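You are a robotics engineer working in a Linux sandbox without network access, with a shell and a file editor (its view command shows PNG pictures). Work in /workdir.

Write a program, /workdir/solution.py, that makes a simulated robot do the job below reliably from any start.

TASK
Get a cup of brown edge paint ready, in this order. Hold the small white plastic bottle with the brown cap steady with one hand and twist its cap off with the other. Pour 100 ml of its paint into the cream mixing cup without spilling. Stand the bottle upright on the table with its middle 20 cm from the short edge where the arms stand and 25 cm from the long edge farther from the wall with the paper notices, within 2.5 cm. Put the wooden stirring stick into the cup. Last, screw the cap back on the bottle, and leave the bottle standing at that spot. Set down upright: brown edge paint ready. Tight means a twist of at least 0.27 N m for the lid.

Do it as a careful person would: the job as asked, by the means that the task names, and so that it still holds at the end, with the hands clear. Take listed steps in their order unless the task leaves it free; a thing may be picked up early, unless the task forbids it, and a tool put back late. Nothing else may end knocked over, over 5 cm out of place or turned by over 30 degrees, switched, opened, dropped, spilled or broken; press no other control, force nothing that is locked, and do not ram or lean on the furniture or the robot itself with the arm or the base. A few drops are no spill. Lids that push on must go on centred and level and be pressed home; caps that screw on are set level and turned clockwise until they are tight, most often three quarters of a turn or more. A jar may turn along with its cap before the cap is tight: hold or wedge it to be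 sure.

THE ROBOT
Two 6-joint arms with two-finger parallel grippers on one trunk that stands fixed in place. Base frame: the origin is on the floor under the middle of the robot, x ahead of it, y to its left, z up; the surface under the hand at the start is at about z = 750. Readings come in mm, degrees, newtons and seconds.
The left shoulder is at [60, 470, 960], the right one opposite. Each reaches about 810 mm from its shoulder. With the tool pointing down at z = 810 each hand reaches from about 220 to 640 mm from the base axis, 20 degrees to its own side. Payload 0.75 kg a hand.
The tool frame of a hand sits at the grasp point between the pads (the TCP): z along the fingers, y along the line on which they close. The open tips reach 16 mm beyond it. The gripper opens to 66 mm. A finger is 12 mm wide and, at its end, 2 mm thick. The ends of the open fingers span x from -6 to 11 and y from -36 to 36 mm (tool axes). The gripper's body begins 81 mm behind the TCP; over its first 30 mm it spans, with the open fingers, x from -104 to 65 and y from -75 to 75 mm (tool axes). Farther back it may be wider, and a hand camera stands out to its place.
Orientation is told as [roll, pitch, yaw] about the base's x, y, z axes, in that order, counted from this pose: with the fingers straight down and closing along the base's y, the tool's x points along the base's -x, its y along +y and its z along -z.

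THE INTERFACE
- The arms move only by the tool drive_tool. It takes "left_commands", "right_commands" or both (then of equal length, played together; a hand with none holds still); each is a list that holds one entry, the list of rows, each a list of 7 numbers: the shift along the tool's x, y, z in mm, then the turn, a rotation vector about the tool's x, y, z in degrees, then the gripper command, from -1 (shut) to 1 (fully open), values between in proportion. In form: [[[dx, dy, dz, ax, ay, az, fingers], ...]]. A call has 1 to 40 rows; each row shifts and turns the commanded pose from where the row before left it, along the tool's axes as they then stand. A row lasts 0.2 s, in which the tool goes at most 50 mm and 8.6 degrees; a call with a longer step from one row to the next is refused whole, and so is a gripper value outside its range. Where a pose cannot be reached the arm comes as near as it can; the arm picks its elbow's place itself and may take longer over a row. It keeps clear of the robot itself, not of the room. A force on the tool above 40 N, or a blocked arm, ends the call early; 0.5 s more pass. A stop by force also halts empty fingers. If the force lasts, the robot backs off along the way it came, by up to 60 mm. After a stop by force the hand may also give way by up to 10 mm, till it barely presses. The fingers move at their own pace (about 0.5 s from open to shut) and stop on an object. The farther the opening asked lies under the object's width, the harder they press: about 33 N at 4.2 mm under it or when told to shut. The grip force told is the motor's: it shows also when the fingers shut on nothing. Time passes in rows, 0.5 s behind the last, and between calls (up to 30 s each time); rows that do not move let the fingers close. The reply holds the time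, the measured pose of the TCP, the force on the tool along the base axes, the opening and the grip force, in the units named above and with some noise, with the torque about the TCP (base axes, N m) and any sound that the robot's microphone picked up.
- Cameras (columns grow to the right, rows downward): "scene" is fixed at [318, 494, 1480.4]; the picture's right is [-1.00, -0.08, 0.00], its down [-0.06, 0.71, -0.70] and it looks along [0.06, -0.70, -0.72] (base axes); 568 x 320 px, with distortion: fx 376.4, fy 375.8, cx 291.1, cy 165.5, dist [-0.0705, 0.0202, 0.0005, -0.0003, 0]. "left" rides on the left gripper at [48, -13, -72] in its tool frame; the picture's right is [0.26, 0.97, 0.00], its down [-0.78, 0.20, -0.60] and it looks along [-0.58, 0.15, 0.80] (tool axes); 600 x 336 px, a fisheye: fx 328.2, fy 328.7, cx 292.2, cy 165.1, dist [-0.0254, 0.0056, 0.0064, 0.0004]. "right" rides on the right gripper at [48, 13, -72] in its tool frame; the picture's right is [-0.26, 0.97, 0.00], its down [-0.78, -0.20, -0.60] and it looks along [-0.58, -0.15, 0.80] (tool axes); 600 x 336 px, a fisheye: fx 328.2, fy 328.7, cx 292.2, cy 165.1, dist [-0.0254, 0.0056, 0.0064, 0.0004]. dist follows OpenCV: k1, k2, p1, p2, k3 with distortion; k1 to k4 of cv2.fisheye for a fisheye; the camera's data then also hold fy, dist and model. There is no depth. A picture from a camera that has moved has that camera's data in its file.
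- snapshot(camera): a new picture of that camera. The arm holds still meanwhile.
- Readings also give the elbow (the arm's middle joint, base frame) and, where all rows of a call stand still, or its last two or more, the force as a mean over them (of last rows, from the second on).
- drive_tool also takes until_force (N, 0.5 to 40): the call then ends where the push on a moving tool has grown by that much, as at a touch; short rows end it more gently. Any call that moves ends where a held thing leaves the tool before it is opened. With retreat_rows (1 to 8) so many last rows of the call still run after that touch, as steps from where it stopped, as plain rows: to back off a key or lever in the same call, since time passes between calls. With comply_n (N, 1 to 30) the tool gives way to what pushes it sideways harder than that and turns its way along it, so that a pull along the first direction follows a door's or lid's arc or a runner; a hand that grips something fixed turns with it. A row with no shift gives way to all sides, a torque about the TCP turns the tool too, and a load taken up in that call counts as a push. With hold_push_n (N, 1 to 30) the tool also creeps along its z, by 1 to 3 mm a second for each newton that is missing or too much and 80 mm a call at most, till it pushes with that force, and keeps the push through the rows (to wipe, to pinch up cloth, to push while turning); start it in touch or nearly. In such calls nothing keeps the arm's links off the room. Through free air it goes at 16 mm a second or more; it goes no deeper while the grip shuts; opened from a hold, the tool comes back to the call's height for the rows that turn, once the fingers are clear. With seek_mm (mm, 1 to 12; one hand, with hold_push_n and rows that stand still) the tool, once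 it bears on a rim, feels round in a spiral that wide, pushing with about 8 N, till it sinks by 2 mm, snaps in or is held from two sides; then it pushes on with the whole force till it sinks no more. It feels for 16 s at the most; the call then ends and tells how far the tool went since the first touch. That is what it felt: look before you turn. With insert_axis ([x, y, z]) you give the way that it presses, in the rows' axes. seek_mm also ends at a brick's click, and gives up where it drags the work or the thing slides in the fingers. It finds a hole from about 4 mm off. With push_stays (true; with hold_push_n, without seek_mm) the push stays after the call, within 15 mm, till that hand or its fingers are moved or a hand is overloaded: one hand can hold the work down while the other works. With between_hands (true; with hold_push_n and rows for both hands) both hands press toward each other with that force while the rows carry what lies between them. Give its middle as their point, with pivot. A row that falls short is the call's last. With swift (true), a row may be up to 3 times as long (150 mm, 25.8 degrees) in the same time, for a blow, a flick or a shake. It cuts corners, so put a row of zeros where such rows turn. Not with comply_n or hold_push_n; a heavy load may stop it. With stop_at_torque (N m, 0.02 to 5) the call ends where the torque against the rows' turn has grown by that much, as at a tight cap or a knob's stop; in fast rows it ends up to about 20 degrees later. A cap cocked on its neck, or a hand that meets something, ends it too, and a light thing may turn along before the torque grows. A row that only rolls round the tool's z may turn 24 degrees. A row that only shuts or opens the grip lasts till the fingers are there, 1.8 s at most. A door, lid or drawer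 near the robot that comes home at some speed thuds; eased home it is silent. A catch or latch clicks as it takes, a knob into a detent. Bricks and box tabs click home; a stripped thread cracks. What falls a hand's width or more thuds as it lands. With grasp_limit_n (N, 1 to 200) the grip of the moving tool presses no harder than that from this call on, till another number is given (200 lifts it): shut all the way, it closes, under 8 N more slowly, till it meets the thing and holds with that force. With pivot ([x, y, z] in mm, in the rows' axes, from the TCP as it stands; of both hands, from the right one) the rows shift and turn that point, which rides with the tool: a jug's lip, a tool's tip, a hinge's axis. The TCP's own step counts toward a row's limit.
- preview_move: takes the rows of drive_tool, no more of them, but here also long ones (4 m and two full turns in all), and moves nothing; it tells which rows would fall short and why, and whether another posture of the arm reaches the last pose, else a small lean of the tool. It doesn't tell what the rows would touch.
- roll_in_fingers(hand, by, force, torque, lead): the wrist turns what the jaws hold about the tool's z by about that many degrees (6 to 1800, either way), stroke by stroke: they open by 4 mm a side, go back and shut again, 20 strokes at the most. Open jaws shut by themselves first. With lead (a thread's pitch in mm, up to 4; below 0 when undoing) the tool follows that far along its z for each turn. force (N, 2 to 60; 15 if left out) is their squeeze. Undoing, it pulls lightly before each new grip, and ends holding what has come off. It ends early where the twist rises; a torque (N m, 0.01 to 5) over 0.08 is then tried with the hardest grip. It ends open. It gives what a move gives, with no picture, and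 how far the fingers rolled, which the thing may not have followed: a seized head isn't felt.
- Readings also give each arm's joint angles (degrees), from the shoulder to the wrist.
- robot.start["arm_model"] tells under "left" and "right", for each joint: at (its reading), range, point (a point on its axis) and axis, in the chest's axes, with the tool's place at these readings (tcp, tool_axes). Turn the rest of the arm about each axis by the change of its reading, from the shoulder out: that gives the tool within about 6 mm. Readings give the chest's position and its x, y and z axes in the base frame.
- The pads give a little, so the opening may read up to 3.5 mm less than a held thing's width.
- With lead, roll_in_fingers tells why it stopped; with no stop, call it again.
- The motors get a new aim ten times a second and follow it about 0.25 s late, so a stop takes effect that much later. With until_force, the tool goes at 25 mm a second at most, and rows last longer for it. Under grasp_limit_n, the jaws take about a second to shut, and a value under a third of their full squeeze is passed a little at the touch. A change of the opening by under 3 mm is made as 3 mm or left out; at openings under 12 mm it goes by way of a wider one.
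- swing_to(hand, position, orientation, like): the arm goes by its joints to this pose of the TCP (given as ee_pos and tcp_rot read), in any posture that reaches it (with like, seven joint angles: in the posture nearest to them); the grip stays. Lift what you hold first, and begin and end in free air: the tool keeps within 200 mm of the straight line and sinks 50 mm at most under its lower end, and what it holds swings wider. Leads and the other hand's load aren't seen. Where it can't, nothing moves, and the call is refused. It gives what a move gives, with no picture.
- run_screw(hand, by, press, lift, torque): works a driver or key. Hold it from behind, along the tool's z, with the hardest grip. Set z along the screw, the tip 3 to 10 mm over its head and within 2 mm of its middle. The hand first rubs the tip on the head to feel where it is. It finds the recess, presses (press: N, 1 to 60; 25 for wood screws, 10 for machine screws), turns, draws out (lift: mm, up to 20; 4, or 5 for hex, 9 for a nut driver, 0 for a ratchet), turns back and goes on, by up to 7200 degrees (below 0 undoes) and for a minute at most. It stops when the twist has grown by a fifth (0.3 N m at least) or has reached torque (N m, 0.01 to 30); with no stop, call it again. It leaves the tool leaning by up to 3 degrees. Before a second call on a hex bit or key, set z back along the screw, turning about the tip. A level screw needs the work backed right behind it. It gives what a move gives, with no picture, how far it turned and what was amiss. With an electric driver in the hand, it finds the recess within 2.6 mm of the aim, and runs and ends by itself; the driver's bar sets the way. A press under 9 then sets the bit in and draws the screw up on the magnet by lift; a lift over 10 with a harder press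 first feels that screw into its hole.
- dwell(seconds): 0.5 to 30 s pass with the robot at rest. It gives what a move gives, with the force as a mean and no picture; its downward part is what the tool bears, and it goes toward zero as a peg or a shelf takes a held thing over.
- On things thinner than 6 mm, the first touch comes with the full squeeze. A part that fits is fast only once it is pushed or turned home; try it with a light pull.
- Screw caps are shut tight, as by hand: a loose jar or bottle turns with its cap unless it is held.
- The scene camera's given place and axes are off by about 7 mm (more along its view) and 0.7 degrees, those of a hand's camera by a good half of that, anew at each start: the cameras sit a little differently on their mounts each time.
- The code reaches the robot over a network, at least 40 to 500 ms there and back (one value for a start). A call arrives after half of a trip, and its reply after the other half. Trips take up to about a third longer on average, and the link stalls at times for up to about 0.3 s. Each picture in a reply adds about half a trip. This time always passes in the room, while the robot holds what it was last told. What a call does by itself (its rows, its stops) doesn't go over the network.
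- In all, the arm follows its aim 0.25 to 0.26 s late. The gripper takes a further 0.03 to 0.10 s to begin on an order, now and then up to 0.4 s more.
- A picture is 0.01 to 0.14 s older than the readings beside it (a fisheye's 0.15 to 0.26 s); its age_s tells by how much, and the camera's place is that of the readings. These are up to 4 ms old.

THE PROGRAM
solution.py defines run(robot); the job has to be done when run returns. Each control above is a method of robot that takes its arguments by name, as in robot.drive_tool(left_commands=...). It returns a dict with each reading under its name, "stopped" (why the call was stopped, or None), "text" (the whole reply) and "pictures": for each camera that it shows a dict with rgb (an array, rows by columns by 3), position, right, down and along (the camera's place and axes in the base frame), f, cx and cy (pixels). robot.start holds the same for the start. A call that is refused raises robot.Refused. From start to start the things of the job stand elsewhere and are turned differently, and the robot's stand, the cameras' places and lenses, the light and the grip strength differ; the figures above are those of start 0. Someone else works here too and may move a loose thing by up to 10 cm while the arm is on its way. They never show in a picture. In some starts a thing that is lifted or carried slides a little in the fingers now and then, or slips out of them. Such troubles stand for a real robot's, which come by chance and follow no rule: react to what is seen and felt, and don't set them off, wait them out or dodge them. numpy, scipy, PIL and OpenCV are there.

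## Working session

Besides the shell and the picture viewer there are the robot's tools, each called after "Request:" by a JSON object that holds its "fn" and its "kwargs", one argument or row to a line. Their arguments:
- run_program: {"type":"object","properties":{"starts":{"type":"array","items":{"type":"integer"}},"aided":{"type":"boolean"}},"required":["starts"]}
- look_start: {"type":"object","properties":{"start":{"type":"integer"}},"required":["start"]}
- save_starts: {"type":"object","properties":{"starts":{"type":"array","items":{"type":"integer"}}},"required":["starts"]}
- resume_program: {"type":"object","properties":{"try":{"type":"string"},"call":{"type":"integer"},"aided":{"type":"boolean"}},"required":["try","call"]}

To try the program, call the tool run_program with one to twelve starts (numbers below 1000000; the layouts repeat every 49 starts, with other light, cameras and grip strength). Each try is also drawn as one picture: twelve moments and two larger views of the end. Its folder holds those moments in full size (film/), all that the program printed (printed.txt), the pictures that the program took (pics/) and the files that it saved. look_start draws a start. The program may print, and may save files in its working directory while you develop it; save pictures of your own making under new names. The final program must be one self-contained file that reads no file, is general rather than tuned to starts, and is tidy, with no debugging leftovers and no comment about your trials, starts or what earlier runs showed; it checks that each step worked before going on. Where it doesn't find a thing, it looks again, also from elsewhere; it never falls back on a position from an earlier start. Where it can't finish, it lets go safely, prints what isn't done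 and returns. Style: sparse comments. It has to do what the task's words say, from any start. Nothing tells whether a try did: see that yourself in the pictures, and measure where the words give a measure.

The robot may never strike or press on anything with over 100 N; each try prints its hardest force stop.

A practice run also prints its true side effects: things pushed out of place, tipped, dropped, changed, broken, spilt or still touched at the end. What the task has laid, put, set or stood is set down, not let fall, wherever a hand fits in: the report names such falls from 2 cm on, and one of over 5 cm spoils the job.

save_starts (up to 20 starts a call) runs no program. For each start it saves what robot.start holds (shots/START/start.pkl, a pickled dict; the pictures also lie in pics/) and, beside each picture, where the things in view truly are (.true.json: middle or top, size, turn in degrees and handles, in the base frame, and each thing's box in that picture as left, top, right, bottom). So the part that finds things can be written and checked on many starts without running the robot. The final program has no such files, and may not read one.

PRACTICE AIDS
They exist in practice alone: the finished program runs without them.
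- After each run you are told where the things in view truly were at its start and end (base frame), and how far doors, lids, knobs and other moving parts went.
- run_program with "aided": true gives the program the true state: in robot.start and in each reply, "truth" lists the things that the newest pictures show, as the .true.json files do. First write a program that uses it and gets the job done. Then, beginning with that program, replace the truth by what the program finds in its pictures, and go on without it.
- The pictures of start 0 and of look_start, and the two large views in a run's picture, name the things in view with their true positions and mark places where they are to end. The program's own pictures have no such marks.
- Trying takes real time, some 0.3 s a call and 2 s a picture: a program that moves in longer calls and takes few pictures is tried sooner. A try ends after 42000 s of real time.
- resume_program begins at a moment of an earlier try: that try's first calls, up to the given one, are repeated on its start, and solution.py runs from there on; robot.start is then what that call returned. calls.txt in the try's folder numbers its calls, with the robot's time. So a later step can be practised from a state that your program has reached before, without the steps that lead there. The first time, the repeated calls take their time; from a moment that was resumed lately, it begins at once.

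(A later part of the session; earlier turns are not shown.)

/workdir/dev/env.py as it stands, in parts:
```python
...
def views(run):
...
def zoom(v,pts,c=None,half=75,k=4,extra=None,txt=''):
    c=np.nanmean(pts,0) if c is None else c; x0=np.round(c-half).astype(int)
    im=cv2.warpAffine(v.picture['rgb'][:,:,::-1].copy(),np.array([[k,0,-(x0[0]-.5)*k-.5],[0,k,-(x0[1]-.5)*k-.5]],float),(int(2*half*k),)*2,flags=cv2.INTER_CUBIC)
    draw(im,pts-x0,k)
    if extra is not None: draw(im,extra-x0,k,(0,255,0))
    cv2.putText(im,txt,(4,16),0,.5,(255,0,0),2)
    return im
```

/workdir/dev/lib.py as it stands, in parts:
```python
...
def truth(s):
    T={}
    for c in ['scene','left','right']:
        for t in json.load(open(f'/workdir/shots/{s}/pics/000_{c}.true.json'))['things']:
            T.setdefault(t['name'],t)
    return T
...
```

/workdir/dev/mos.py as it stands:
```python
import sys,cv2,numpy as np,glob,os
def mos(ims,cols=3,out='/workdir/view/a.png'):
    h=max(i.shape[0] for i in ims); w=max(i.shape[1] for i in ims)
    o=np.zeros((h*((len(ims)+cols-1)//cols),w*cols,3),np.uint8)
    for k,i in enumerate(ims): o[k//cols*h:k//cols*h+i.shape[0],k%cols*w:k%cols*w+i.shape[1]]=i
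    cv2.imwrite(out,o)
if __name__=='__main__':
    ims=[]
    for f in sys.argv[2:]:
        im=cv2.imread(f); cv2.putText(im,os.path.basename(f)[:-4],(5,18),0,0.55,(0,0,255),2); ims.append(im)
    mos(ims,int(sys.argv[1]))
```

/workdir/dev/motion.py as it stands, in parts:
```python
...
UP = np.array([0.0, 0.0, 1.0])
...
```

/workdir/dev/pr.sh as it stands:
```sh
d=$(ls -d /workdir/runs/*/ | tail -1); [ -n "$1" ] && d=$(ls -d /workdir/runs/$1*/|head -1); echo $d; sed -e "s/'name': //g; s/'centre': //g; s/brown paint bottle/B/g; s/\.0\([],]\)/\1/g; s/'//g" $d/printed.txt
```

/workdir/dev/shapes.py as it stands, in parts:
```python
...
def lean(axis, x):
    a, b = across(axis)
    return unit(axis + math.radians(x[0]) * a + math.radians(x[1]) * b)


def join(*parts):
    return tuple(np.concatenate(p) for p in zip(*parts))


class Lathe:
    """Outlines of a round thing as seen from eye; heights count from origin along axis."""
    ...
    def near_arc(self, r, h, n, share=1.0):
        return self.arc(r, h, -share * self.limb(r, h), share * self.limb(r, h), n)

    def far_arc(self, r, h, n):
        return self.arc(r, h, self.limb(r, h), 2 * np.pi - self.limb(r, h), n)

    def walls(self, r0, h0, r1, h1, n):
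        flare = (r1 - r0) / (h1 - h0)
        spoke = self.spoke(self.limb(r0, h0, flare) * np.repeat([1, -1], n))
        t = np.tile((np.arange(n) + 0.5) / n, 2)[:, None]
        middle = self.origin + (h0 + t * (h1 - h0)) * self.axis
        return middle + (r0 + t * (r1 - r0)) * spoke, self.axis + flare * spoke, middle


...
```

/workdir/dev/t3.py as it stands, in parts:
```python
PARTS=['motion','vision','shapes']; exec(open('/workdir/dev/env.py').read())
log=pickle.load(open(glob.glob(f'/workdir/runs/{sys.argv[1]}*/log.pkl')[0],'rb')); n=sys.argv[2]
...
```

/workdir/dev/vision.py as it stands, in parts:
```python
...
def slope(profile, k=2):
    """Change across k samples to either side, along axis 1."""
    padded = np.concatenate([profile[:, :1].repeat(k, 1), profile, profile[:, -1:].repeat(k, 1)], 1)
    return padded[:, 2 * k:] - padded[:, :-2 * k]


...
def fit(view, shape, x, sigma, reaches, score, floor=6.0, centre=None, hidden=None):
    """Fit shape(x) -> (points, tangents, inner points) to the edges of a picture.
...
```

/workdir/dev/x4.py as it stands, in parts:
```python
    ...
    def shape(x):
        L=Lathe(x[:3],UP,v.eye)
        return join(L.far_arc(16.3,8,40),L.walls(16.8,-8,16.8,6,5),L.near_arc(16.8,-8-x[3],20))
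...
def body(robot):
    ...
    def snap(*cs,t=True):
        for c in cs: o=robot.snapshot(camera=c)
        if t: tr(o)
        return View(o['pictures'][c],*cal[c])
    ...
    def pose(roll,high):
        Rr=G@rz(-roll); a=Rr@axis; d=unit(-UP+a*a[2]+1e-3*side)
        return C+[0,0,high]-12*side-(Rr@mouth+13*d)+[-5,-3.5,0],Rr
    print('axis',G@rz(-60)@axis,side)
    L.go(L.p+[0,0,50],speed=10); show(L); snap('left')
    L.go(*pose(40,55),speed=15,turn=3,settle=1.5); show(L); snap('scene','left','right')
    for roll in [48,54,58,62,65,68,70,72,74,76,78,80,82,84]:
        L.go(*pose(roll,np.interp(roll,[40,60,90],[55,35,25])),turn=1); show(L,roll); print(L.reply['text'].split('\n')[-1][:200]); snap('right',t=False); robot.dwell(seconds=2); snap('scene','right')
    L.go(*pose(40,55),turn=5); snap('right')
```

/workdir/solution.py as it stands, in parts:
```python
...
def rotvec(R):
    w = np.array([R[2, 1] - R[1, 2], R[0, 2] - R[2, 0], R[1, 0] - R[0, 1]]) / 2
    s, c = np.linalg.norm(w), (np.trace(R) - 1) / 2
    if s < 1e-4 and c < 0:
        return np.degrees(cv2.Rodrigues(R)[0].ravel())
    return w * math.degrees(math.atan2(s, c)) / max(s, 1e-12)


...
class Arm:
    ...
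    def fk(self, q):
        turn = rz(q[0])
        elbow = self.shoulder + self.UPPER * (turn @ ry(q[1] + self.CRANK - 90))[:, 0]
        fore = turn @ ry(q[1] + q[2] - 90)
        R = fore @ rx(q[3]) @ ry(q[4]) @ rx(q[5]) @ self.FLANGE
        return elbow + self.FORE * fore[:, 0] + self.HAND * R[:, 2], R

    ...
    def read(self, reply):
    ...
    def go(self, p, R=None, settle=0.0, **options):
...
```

View /workdir/view/a.png

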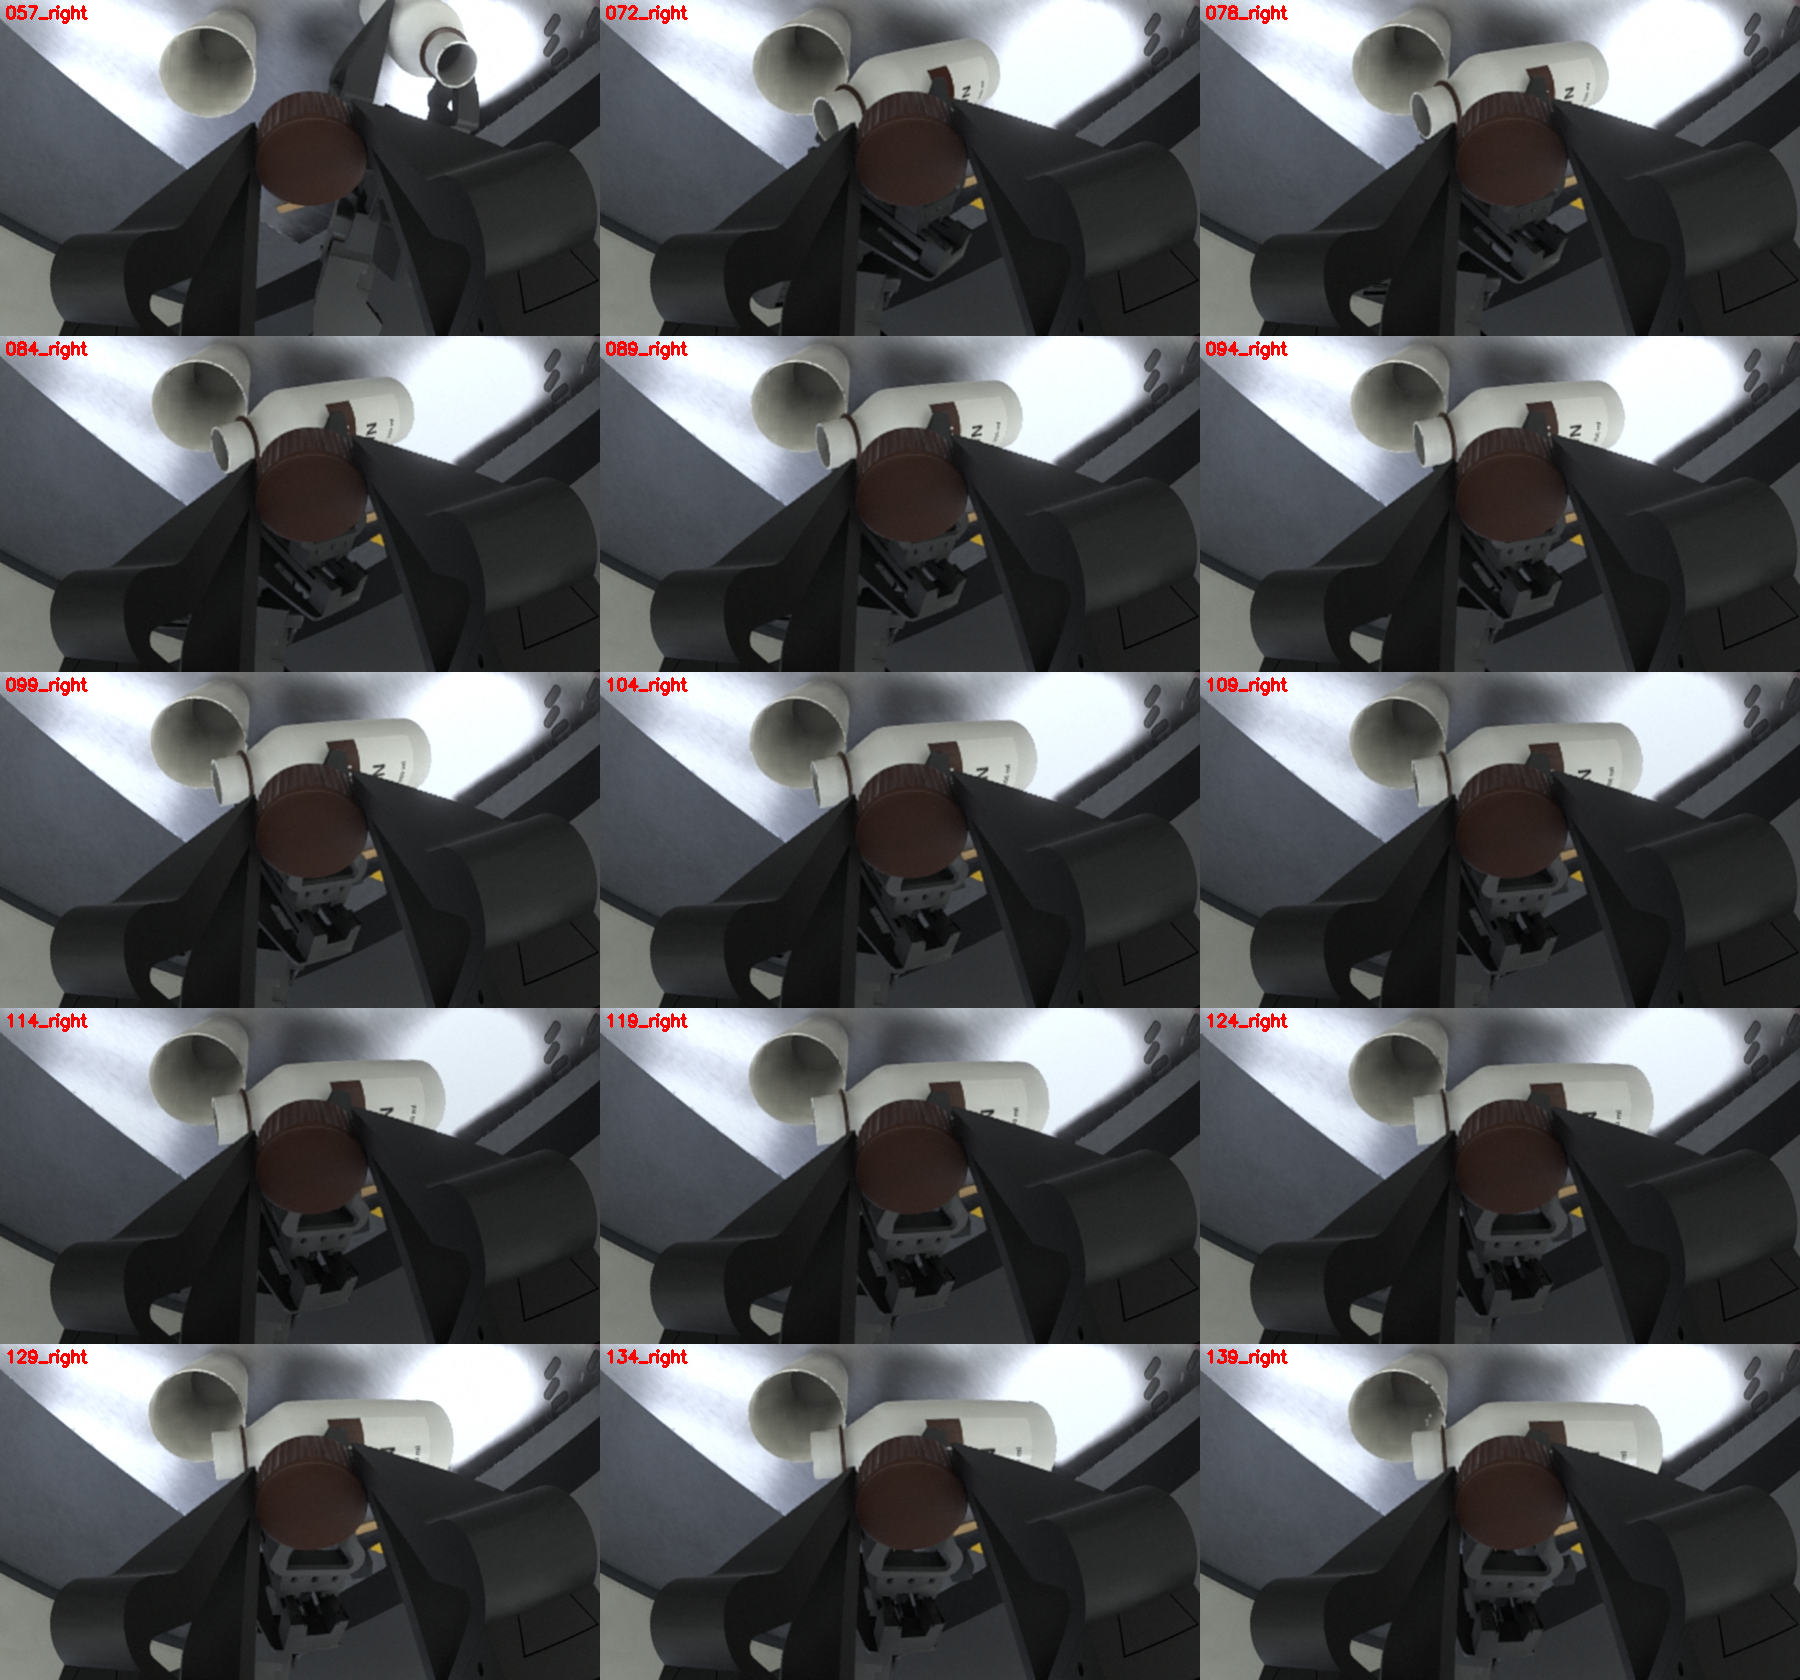

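```bash
cd /workdir && python3 - <<'E'
import cv2,sys
sys.path.insert(0,'dev')
from mos import mos
ims=[]
for n,b in (('139_right',(130,0,330,150)),('142_right',(130,0,330,150)),('057_right',(330,0,530,150)),('141_scene',(180,120,380,270)),('047_left',(200,180,400,330)),('054_left',(200,180,400,330))):
    im=cv2.imread(f'runs/010_start0/pics/{n}.png')[b[1]:b[3],b[0]:b[2]]
    ims.append(cv2.resize(im,None,fx=2.5,fy=2.5,interpolation=cv2.INTER_CUBIC))
mos(ims,3)
E
```

```text
(no output)
```

View /workdir/view/a.png

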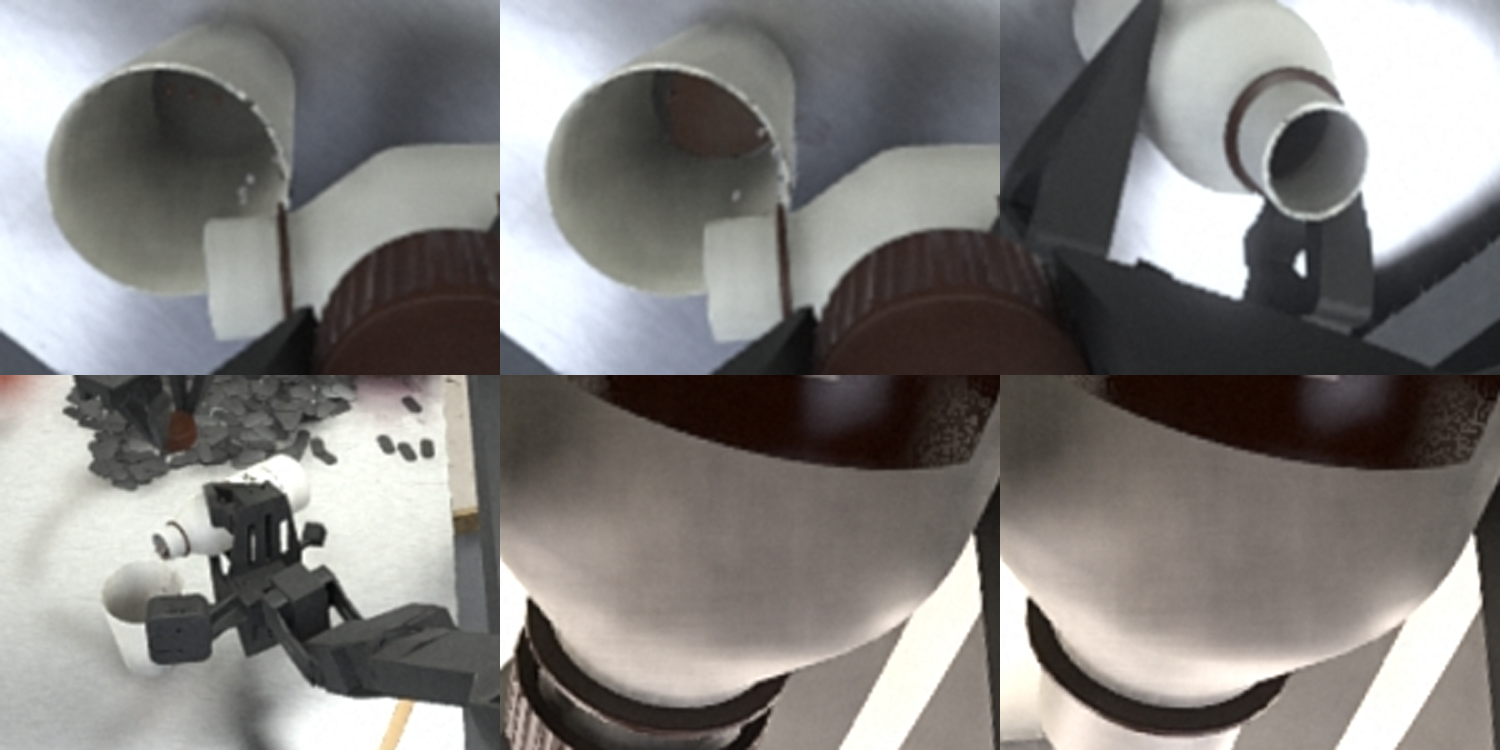

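```bash
cd /workdir && cat > dev/logw.py <<'E'
import pickle,glob
np.set_printoptions(precision=2,suppress=True,linewidth=200)
REPLAY=None
class Log:
    def __init__(s, robot):
        s.r=robot; s.Refused=robot.Refused; s.old=[]
        if REPLAY: s.old=pickle.load(open(glob.glob(f'/workdir/runs/{REPLAY[0]}*/log.pkl')[0],'rb'))[:REPLAY[1]+1]
        s.start=s.old[0][2] if s.old else robot.start
        s.log=[('start',{},s.start)]
    def __getattr__(s,n):
        def g(**k):
            if len(s.log)<len(s.old):
                e=s.old[len(s.log)]
                if e[0]!=n or any(('commands' in a and (a not in e[1] or np.shape(k[a])!=np.shape(e[1][a]) or np.abs(np.array(k[a])-e[1][a]).max()>1e-3)) for a in k): raise SystemError(f'replay differs at {len(s.log)} {n} {e[0]}')
                o=e[2]
            else: o=getattr(s.r,n)(**k)
            s.log.append((n,k,o)); return o
        return g
    def save(s): pickle.dump(s.log,open('log.pkl','wb'))
def show(A,tag=''):
    p,R=A.fk(A.goal)
    print(tag,A.name[0],'#',len(A.robot.log)-1,'t',A.reply['clock'],'p',A.p,'err',A.p-p,round(np.linalg.norm(rotvec(A.R@R.T)),1),'q',A.q.round(0),'f',A.force.round(0),'w',A.width,A.reply['stopped'] or '')
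def tr(o,names=('brown paint bottle','lid','mixing cup')):
    print('   truth',[{k:v for k,v in t.items() if k not in('size','box','foot_top_z')} for t in o.get('truth',[]) if t['name'] in names])
def run(robot):
    robot=Log(robot)
    try: body(robot)
    finally: robot.save()
E
python3 - <<'E'
s=open('/workdir/dev/x4.py').read()
s=s.replace("    L.go(*pose(40,55),turn=5); snap('right')\n","""    print('-----')
    for roll in [84,86,88,90,92,94,96,98,100,104,110]:
        L.go(*pose(roll,25),turn=1); show(L,roll); snap('right',t=False)
        for i in range(3): robot.dwell(seconds=2); snap('right',t=i==2)
        snap('scene',t=False)
    L.go(*pose(70,40),turn=5); snap('right')
""")
s="REPLAY=('010',130)\n"+s
open('/workdir/dev/x4.py','w').write(s)
E
cat dev/{motion,vision,shapes,logw,x4}.py > solution.py; tail -4 runs/010_start0/calls.txt
```

```text
129 140.6 s snapshot
130 140.8 s snapshot
131 143.6 s drive_tool
132 143.7 s snapshot
```

Request:
{"fn": "resume_program", "kwargs": {
  "try": "010_start0",
  "call": 130,
  "aided": true
}}

```text
start 0: the program ran to its end; ended at 257 s after 101 calls; force stops 0; side effects: brown bottle tipped; brown bottle is still touched; brown bottle/cap is still touched; brown bottle does not stay where it was left; picture: runs/011_start0/film.png
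truly, at the start (base frame, mm): brown paint bottle middle [400.0, -135.0, 824.0], turned -90.0 degrees; mixing cup middle [480.0, -2.0, 795.0], turned -35.0 degrees; steel table top [830.0, -220.0, 750.0], turned -90.0 degrees; stirring stick middle [256.0, 54.0, 752.0], turned 70.0 degrees; lid middle [400.0, -135.0, 893.0], turned -90.0 degrees; leather tab middle [382.0, -270.0, 754.0], turned 33.0 degrees; leather tab middle [419.0, -258.0, 758.0], turned 1.0 degrees; leather tab middle [370.0, -275.0, 752.0], turned 75.0 degrees; leather tab middle [339.0, -272.0, 751.0], turned -40.0 degrees; leather tab middle [347.0, -286.0, 753.0], turned -79.0 degrees; leather tab middle [409.0, -277.0, 757.0], turned 5.0 degrees; leather tab middle [378.0, -317.0, 761.0], turned 74.0 degrees; leather tab middle [399.0, -224.0, 751.0], turned -45.0 degrees; leather tab middle [416.0, -268.0, 756.0], turned -33.0 degrees; leather tab middle [408.0, -299.0, 758.0], turned -36.0 degrees; leather tab middle [365.0, -298.0, 751.0], turned -96.0 degrees
truly, at the end (base frame, mm): brown paint bottle middle [413.0, -57.0, 853.0], turned -57.0 degrees; mixing cup middle [485.0, 1.0, 795.0], turned -34.0 degrees; steel table top [830.0, -220.0, 750.0], turned -90.0 degrees; stirring stick middle [256.0, 54.0, 752.0], turned 70.0 degrees; lid middle [455.0, -69.0, 964.0], turned 177.0 degrees; leather tab middle [399.0, -224.0, 751.0], turned -45.0 degrees; leather tab middle [426.0, -253.0, 753.0], turned 3.0 degrees; leather tab middle [527.0, -229.0, 755.0], turned 25.0 degrees; leather tab middle [539.0, -223.0, 758.0], turned -51.0 degrees; leather tab middle [418.0, -256.0, 757.0], turned -1.0 degrees; leather tab middle [538.0, -225.0, 754.0], turned -52.0 degrees; leather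 tab middle [554.0, -213.0, 752.0], turned -19.0 degrees; leather tab middle [522.0, -237.0, 756.0], turned -4.0 degrees; leather tab middle [462.0, -256.0, 752.0], turned 7.0 degrees; leather tab middle [462.0, -260.0, 756.0], turned 33.0 degrees; leather tab middle [495.0, -252.0, 754.0], turned 15.0 degrees
truly, parts that move: pink paint box flap turns from 0 (shut) to 115 (open) degrees: -0 at the start, -0 to -0 on the way, -0 at the end
.  95.  -1. -35. -93.] f [-1.  4. -4.] w 50.6 
   truth [{'name': 'brown paint bottle', 'centre': [421.0, -65.0, 892.0], 'yaw': -41.0, 'tilt': 91}, {'name': 'mixing cup', 'centre': [485.0, 1.0, 795.0], 'yaw': -34.0, 'tilt': 0}, {'name': 'lid', 'centre': [455.0, -69.0, 964.0], 'yaw': 177.0, 'tilt': 1}]
96 l # 185 t 203.2 p [428.5 -60.1 890.8] err [ 1.24 -1.34 10.04] 1.0 q [-55.  41.  95.  -1. -35. -96.] f [  6.  -9. -11.] w 50.6 
   truth [{'name': 'brown paint bottle', 'centre': [420.0, -66.0, 900.0], 'yaw': -40.0, 'tilt': 94}, {'name': 'mixing cup', 'centre': [485.0, 1.0, 795.0], 'yaw': -34.0, 'tilt': 0}, {'name': 'lid', 'centre': [455.0, -69.0, 964.0], 'yaw': 177.0, 'tilt': 1}]
98 l # 194 t 213.4 p [428.5 -60.6 893.4] err [ 0.52 -1.96 10.68] 1.1 q [-55.  41.  95.   1. -35. -99.] f [ 3. -7. -6.] w 50.6 
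   truth [{'name': 'brown paint bottle', 'centre': [421.0, -65.0, 901.0], 'yaw': -39.0, 'tilt': 96}, {'name': 'mixing cup', 'centre': [485.0, 1.0, 795.0], 'yaw': -34.0, 'tilt': 0}, {'name': 'lid', 'centre': [455.0, -69.0, 964.0], 'yaw': 177.0, 'tilt': 1}]
100 l # 203 t 223.6 p [430.8 -58.8 895. ] err [ 2.04 -0.33 10.35] 1.0 q [ -55.   41.   95.   -1.  -35. -100.] f [-3.  5. -0.] w 50.6 
   truth [{'name': 'brown paint bottle', 'centre': [423.0, -65.0, 902.0], 'yaw': -37.0, 'tilt': 98}, {'name': 'mixing cup', 'centre': [485.0, 1.0, 795.0], 'yaw': -34.0, 'tilt': 0}, {'name': 'lid', 'centre': [455.0, -69.0, 964.0], 'yaw': 177.0, 'tilt': 1}]
104 l # 212 t 234.3 p [429.5 -59.9 893.6] err [-0.96 -1.9   5.16] 0.7 q [ -55.   41.   95.    0.  -34. -104.] f [-4.  6.  3.] w 50.4 
   truth [{'name': 'brown paint bottle', 'centre': [423.0, -65.0, 901.0], 'yaw': -36.0, 'tilt': 101}, {'name': 'mixing cup', 'centre': [485.0, 1.0, 795.0], 'yaw': -34.0, 'tilt': 0}, {'name': 'lid', 'centre': [455.0, -69.0, 964.0], 'yaw': 177.0, 'tilt': 1}]
110 l # 221 t 245.3 p [433.1 -57.9 891.2] err [-0.26 -0.95 -2.68] 0.2 q [ -55.   41.   95.    1.  -34. -111.] f [-4.  5. -3.] w 50.4 
   truth [{'name': 'brown paint bottle', 'centre': [427.0, -63.0, 902.0], 'yaw': -32.0, 'tilt': 107}, {'name': 'mixing cup', 'centre': [485.0, 1.0, 795.0], 'yaw': -34.0, 'tilt': 0}, {'name': 'lid', 'centre': [455.0, -69.0, 964.0], 'yaw': 177.0, 'tilt': 1}]
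   truth [{'name': 'brown paint bottle', 'centre': [413.0, -57.0, 853.0], 'yaw': -57.0, 'tilt': 69}, {'name': 'mixing cup', 'centre': [485.0, 1.0, 795.0], 'yaw': -34.0, 'tilt': 0}, {'name': 'lid', 'centre': [455.0, -69.0, 964.0], 'yaw': 177.0, 'tilt': 1}]
```

```bash
cd /workdir && sh dev/pr.sh | sed -n '/-----/,$p' | cut -c1-130; cat > /tmp/a.py <<'E'
PARTS=['motion','vision','shapes']; exec(open('/workdir/dev/env.py').read())
V=[v for v in views('011') if v.cam=='right' and v.i>126]
ims=[]
for v in V[:40]:
    im=cv2.resize(v.picture['rgb'][5:140,140:290,::-1],None,fx=1.4,fy=1.4,interpolation=cv2.INTER_CUBIC)
    cv2.putText(im,f"{v.i} {v.truth['brown paint bottle']['tilt']} {v.last['clock']}",(2,14),0,.45,(0,0,255),1); ims.append(im)
mos(ims,8)
E
python3 /tmp/a.py
```

```text
-----
84 l # 131 t 141.9 p [423.3 -59.4 873.9] err [-0.7  -0.85  5.25] 0.6 q [-56.  43.  96.  -0. -37. -84.] f [-0.  0.  4.] w 50.8 
   truth [{B, [415, -64, 873], yaw: -48, tilt: 82}, {mixing cup, [485, 1, 795], yaw: -34, tilt: 0}, {lid, [455, -69, 965], yaw: 17
86 l # 140 t 152.2 p [423.8 -58.2 869.7] err [-0.6  0.5 -1. ] 0.8 q [-56.  43.  96.  -1. -37. -85.] f [ 1.  2. -9.] w 50.8 
   truth [{B, [416, -64, 875], yaw: -47, tilt: 84}, {mixing cup, [485, 1, 795], yaw: -34, tilt: 0}, {lid, [455, -69, 964], yaw: 17
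88 l # 149 t 162.4 p [425.4 -61.1 889.9] err [ 0.54 -2.3  17.16] 1.3 q [-56.  41.  96.  -1. -36. -87.] f [  6.  -9. -13.] w 50.6 
   truth [{B, [417, -66, 896], yaw: -45, tilt: 86}, {mixing cup, [485, 1, 795], yaw: -34, tilt: 0}, {lid, [455, -69, 964], yaw: 17
90 l # 158 t 172.6 p [424.5 -62.3 893.9] err [-0.88 -3.44 19.13] 1.9 q [-56.  41.  96.  -0. -36. -90.] f [-3.  3. -3.] w 50.6 
   truth [{B, [417, -67, 898], yaw: -44, tilt: 88}, {mixing cup, [485, 1, 795], yaw: -34, tilt: 0}, {lid, [455, -69, 964], yaw: 17
92 l # 167 t 182.8 p [426.  -60.4 887.5] err [ 0.05 -1.53 10.71] 0.8 q [-56.  41.  96.  -1. -36. -92.] f [-3.  4.  3.] w 50.6 
   truth [{B, [418, -66, 890], yaw: -42, tilt: 90}, {mixing cup, [485, 1, 795], yaw: -34, tilt: 0}, {lid, [455, -69, 964], yaw: 17
94 l # 176 t 193.0 p [428.4 -58.9 885.9] err [ 1.82 -0.06  7.12] 0.7 q [-55.  42.  95.  -1. -35. -93.] f [-1.  4. -4.] w 50.6 
   truth [{B, [421, -65, 892], yaw: -41, tilt: 91}, {mixing cup, [485, 1, 795], yaw: -34, tilt: 0}, {lid, [455, -69, 964], yaw: 17
96 l # 185 t 203.2 p [428.5 -60.1 890.8] err [ 1.24 -1.34 10.04] 1.0 q [-55.  41.  95.  -1. -35. -96.] f [  6.  -9. -11.] w 50.6 
   truth [{B, [420, -66, 900], yaw: -40, tilt: 94}, {mixing cup, [485, 1, 795], yaw: -34, tilt: 0}, {lid, [455, -69, 964], yaw: 17
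98 l # 194 t 213.4 p [428.5 -60.6 893.4] err [ 0.52 -1.96 10.68] 1.1 q [-55.  41.  95.   1. -35. -99.] f [ 3. -7. -6.] w 50.6 
   truth [{B, [421, -65, 901], yaw: -39, tilt: 96}, {mixing cup, [485, 1, 795], yaw: -34, tilt: 0}, {lid, [455, -69, 964], yaw: 17
100 l # 203 t 223.6 p [430.8 -58.8 895. ] err [ 2.04 -0.33 10.35] 1.0 q [ -55.   41.   95.   -1.  -35. -100.] f [-3.  5. -0.] w 50
   truth [{B, [423, -65, 902], yaw: -37, tilt: 98}, {mixing cup, [485, 1, 795], yaw: -34, tilt: 0}, {lid, [455, -69, 964], yaw: 17
104 l # 212 t 234.3 p [429.5 -59.9 893.6] err [-0.96 -1.9   5.16] 0.7 q [ -55.   41.   95.    0.  -34. -104.] f [-4.  6.  3.] w 50
   truth [{B, [423, -65, 901], yaw: -36, tilt: 101}, {mixing cup, [485, 1, 795], yaw: -34, tilt: 0}, {lid, [455, -69, 964], yaw: 1
110 l # 221 t 245.3 p [433.1 -57.9 891.2] err [-0.26 -0.95 -2.68] 0.2 q [ -55.   41.   95.    1.  -34. -111.] f [-4.  5. -3.] w 50
   truth [{B, [427, -63, 902], yaw: -32, tilt: 107}, {mixing cup, [485, 1, 795], yaw: -34, tilt: 0}, {lid, [455, -69, 964], yaw: 1
   truth [{B, [413, -57, 853], yaw: -57, tilt: 69}, {mixing cup, [485, 1, 795], yaw: -34, tilt: 0}, {lid, [455, -69, 964], yaw: 17
```

View /workdir/view/a.png

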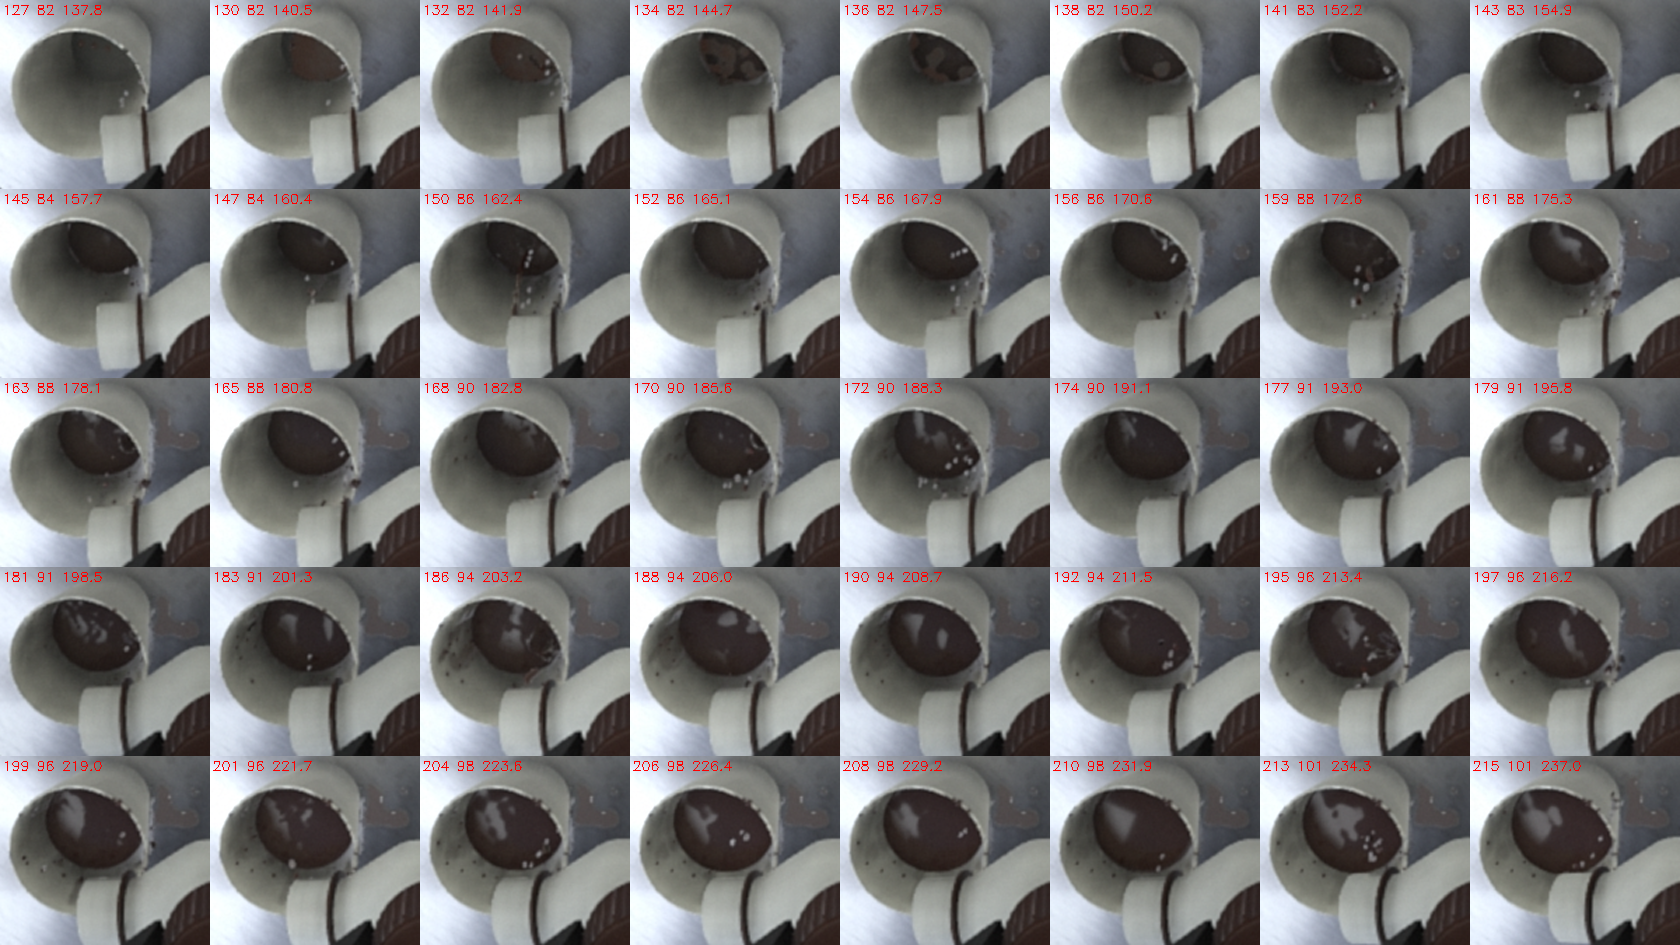

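```bash
cd /workdir && cat > /tmp/a.py <<'E'
PARTS=['motion','vision','shapes']; exec(open('/workdir/dev/env.py').read())
A=views('011')
ims=[]
for v in [v for v in A if v.cam=='scene' and v.i>140][1:9:2]:
    ims.append(cv2.resize(v.picture['rgb'][150:250,200:300,::-1],None,fx=4,fy=4,interpolation=cv2.INTER_CUBIC))
for v in A:
    if v.i in (150,159,186,204,213,222,228,231):
        im=cv2.resize(v.picture['rgb'][0:133,160:293,::-1],None,fx=3,fy=3,interpolation=cv2.INTER_CUBIC)
        cv2.putText(im,f"{v.i}",(2,14),0,.45,(0,0,255),1); ims.append(im)
mos(ims,4)
E
python3 /tmp/a.py
```

```text
(no output)
```

View /workdir/view/a.png

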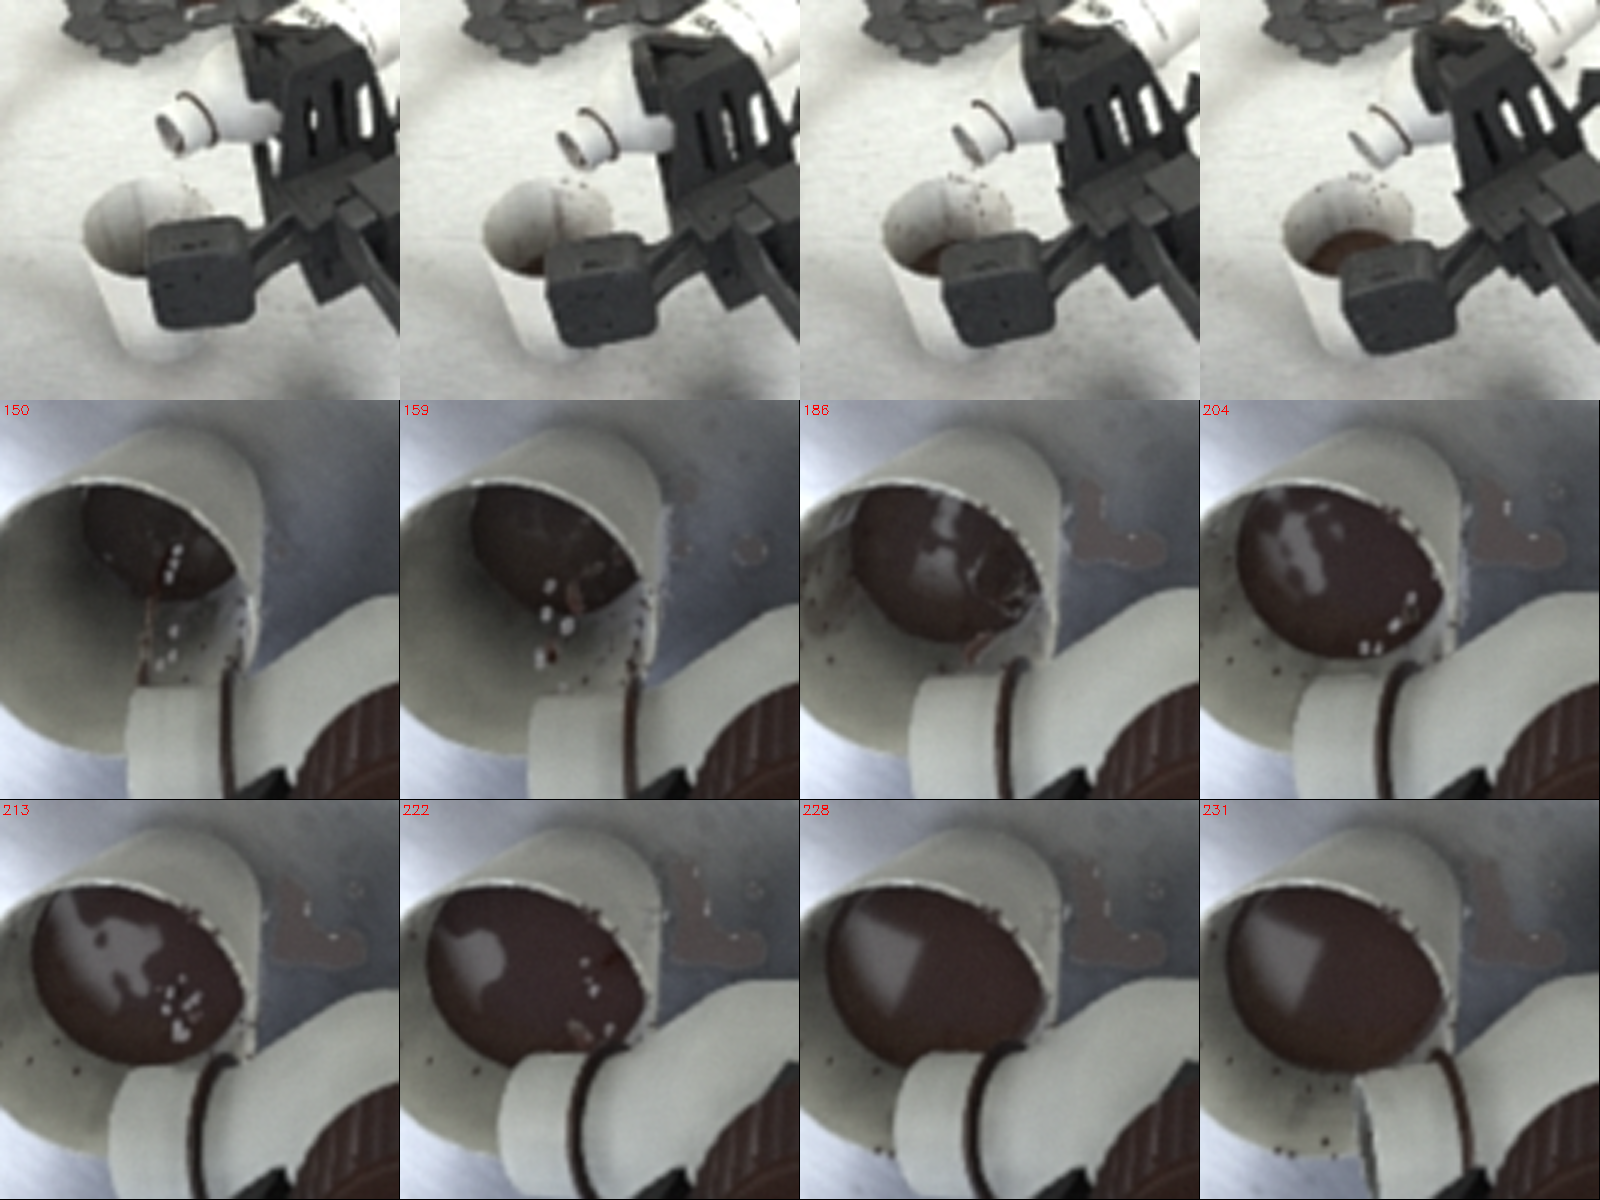

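```bash
cd /workdir && cat > /tmp/a.py <<'E'
PARTS=['motion','vision','shapes']; exec(open('/workdir/dev/env.py').read())
A={v.i:v for v in views('011')}
print([(i,v.cam) for i,v in A.items() if i<70])
def grey(p): return np.abs(slope(np.log(p.mean(-1)+10)))*100
ims=[]
for i in (49,):
    v=A[i]
    def shape(x):
        L=Lathe(x[:3],lean(UP,x[3:5]),v.eye)
        return join(L.far_arc(x[5],0,60),L.walls(x[6],-90,x[5],0,15),L.near_arc(x[6],-90,20),L.near_arc(x[5]-1.2,0,20))
    x,met,seen=fit(v,shape,[480,-2,840,0,0,35,26],[20,20,20,3,3,2,4],(10,6,4,3,2,2),grey,floor=3); print(x,met.mean())
    ims.append(zoom(v,fit.debug[4],half=65,k=6))
    im=zoom(v,fit.debug[4][:0],c=fit.debug[4].mean(0),half=65,k=6); ims.append(np.clip((im/255.)**.7*330-50,0,255).astype(np.uint8))
mos(ims,2)
E
python3 /tmp/a.py
```

```text
[(16, 'left'), (23, 'right'), (30, 'right'), (36, 'right'), (40, 'left'), (41, 'right'), (43, 'left'), (44, 'right'), (46, 'left'), (47, 'right'), (49, 'right'), (51, 'left'), (58, 'scene'), (59, 'left'), (60, 'right'), (62, 'right'), (64, 'scene'), (65, 'right'), (67, 'right'), (69, 'scene')]
[487.65  -1.84 842.29   1.7    0.36  34.96  24.49] 0.7538461538461538
```

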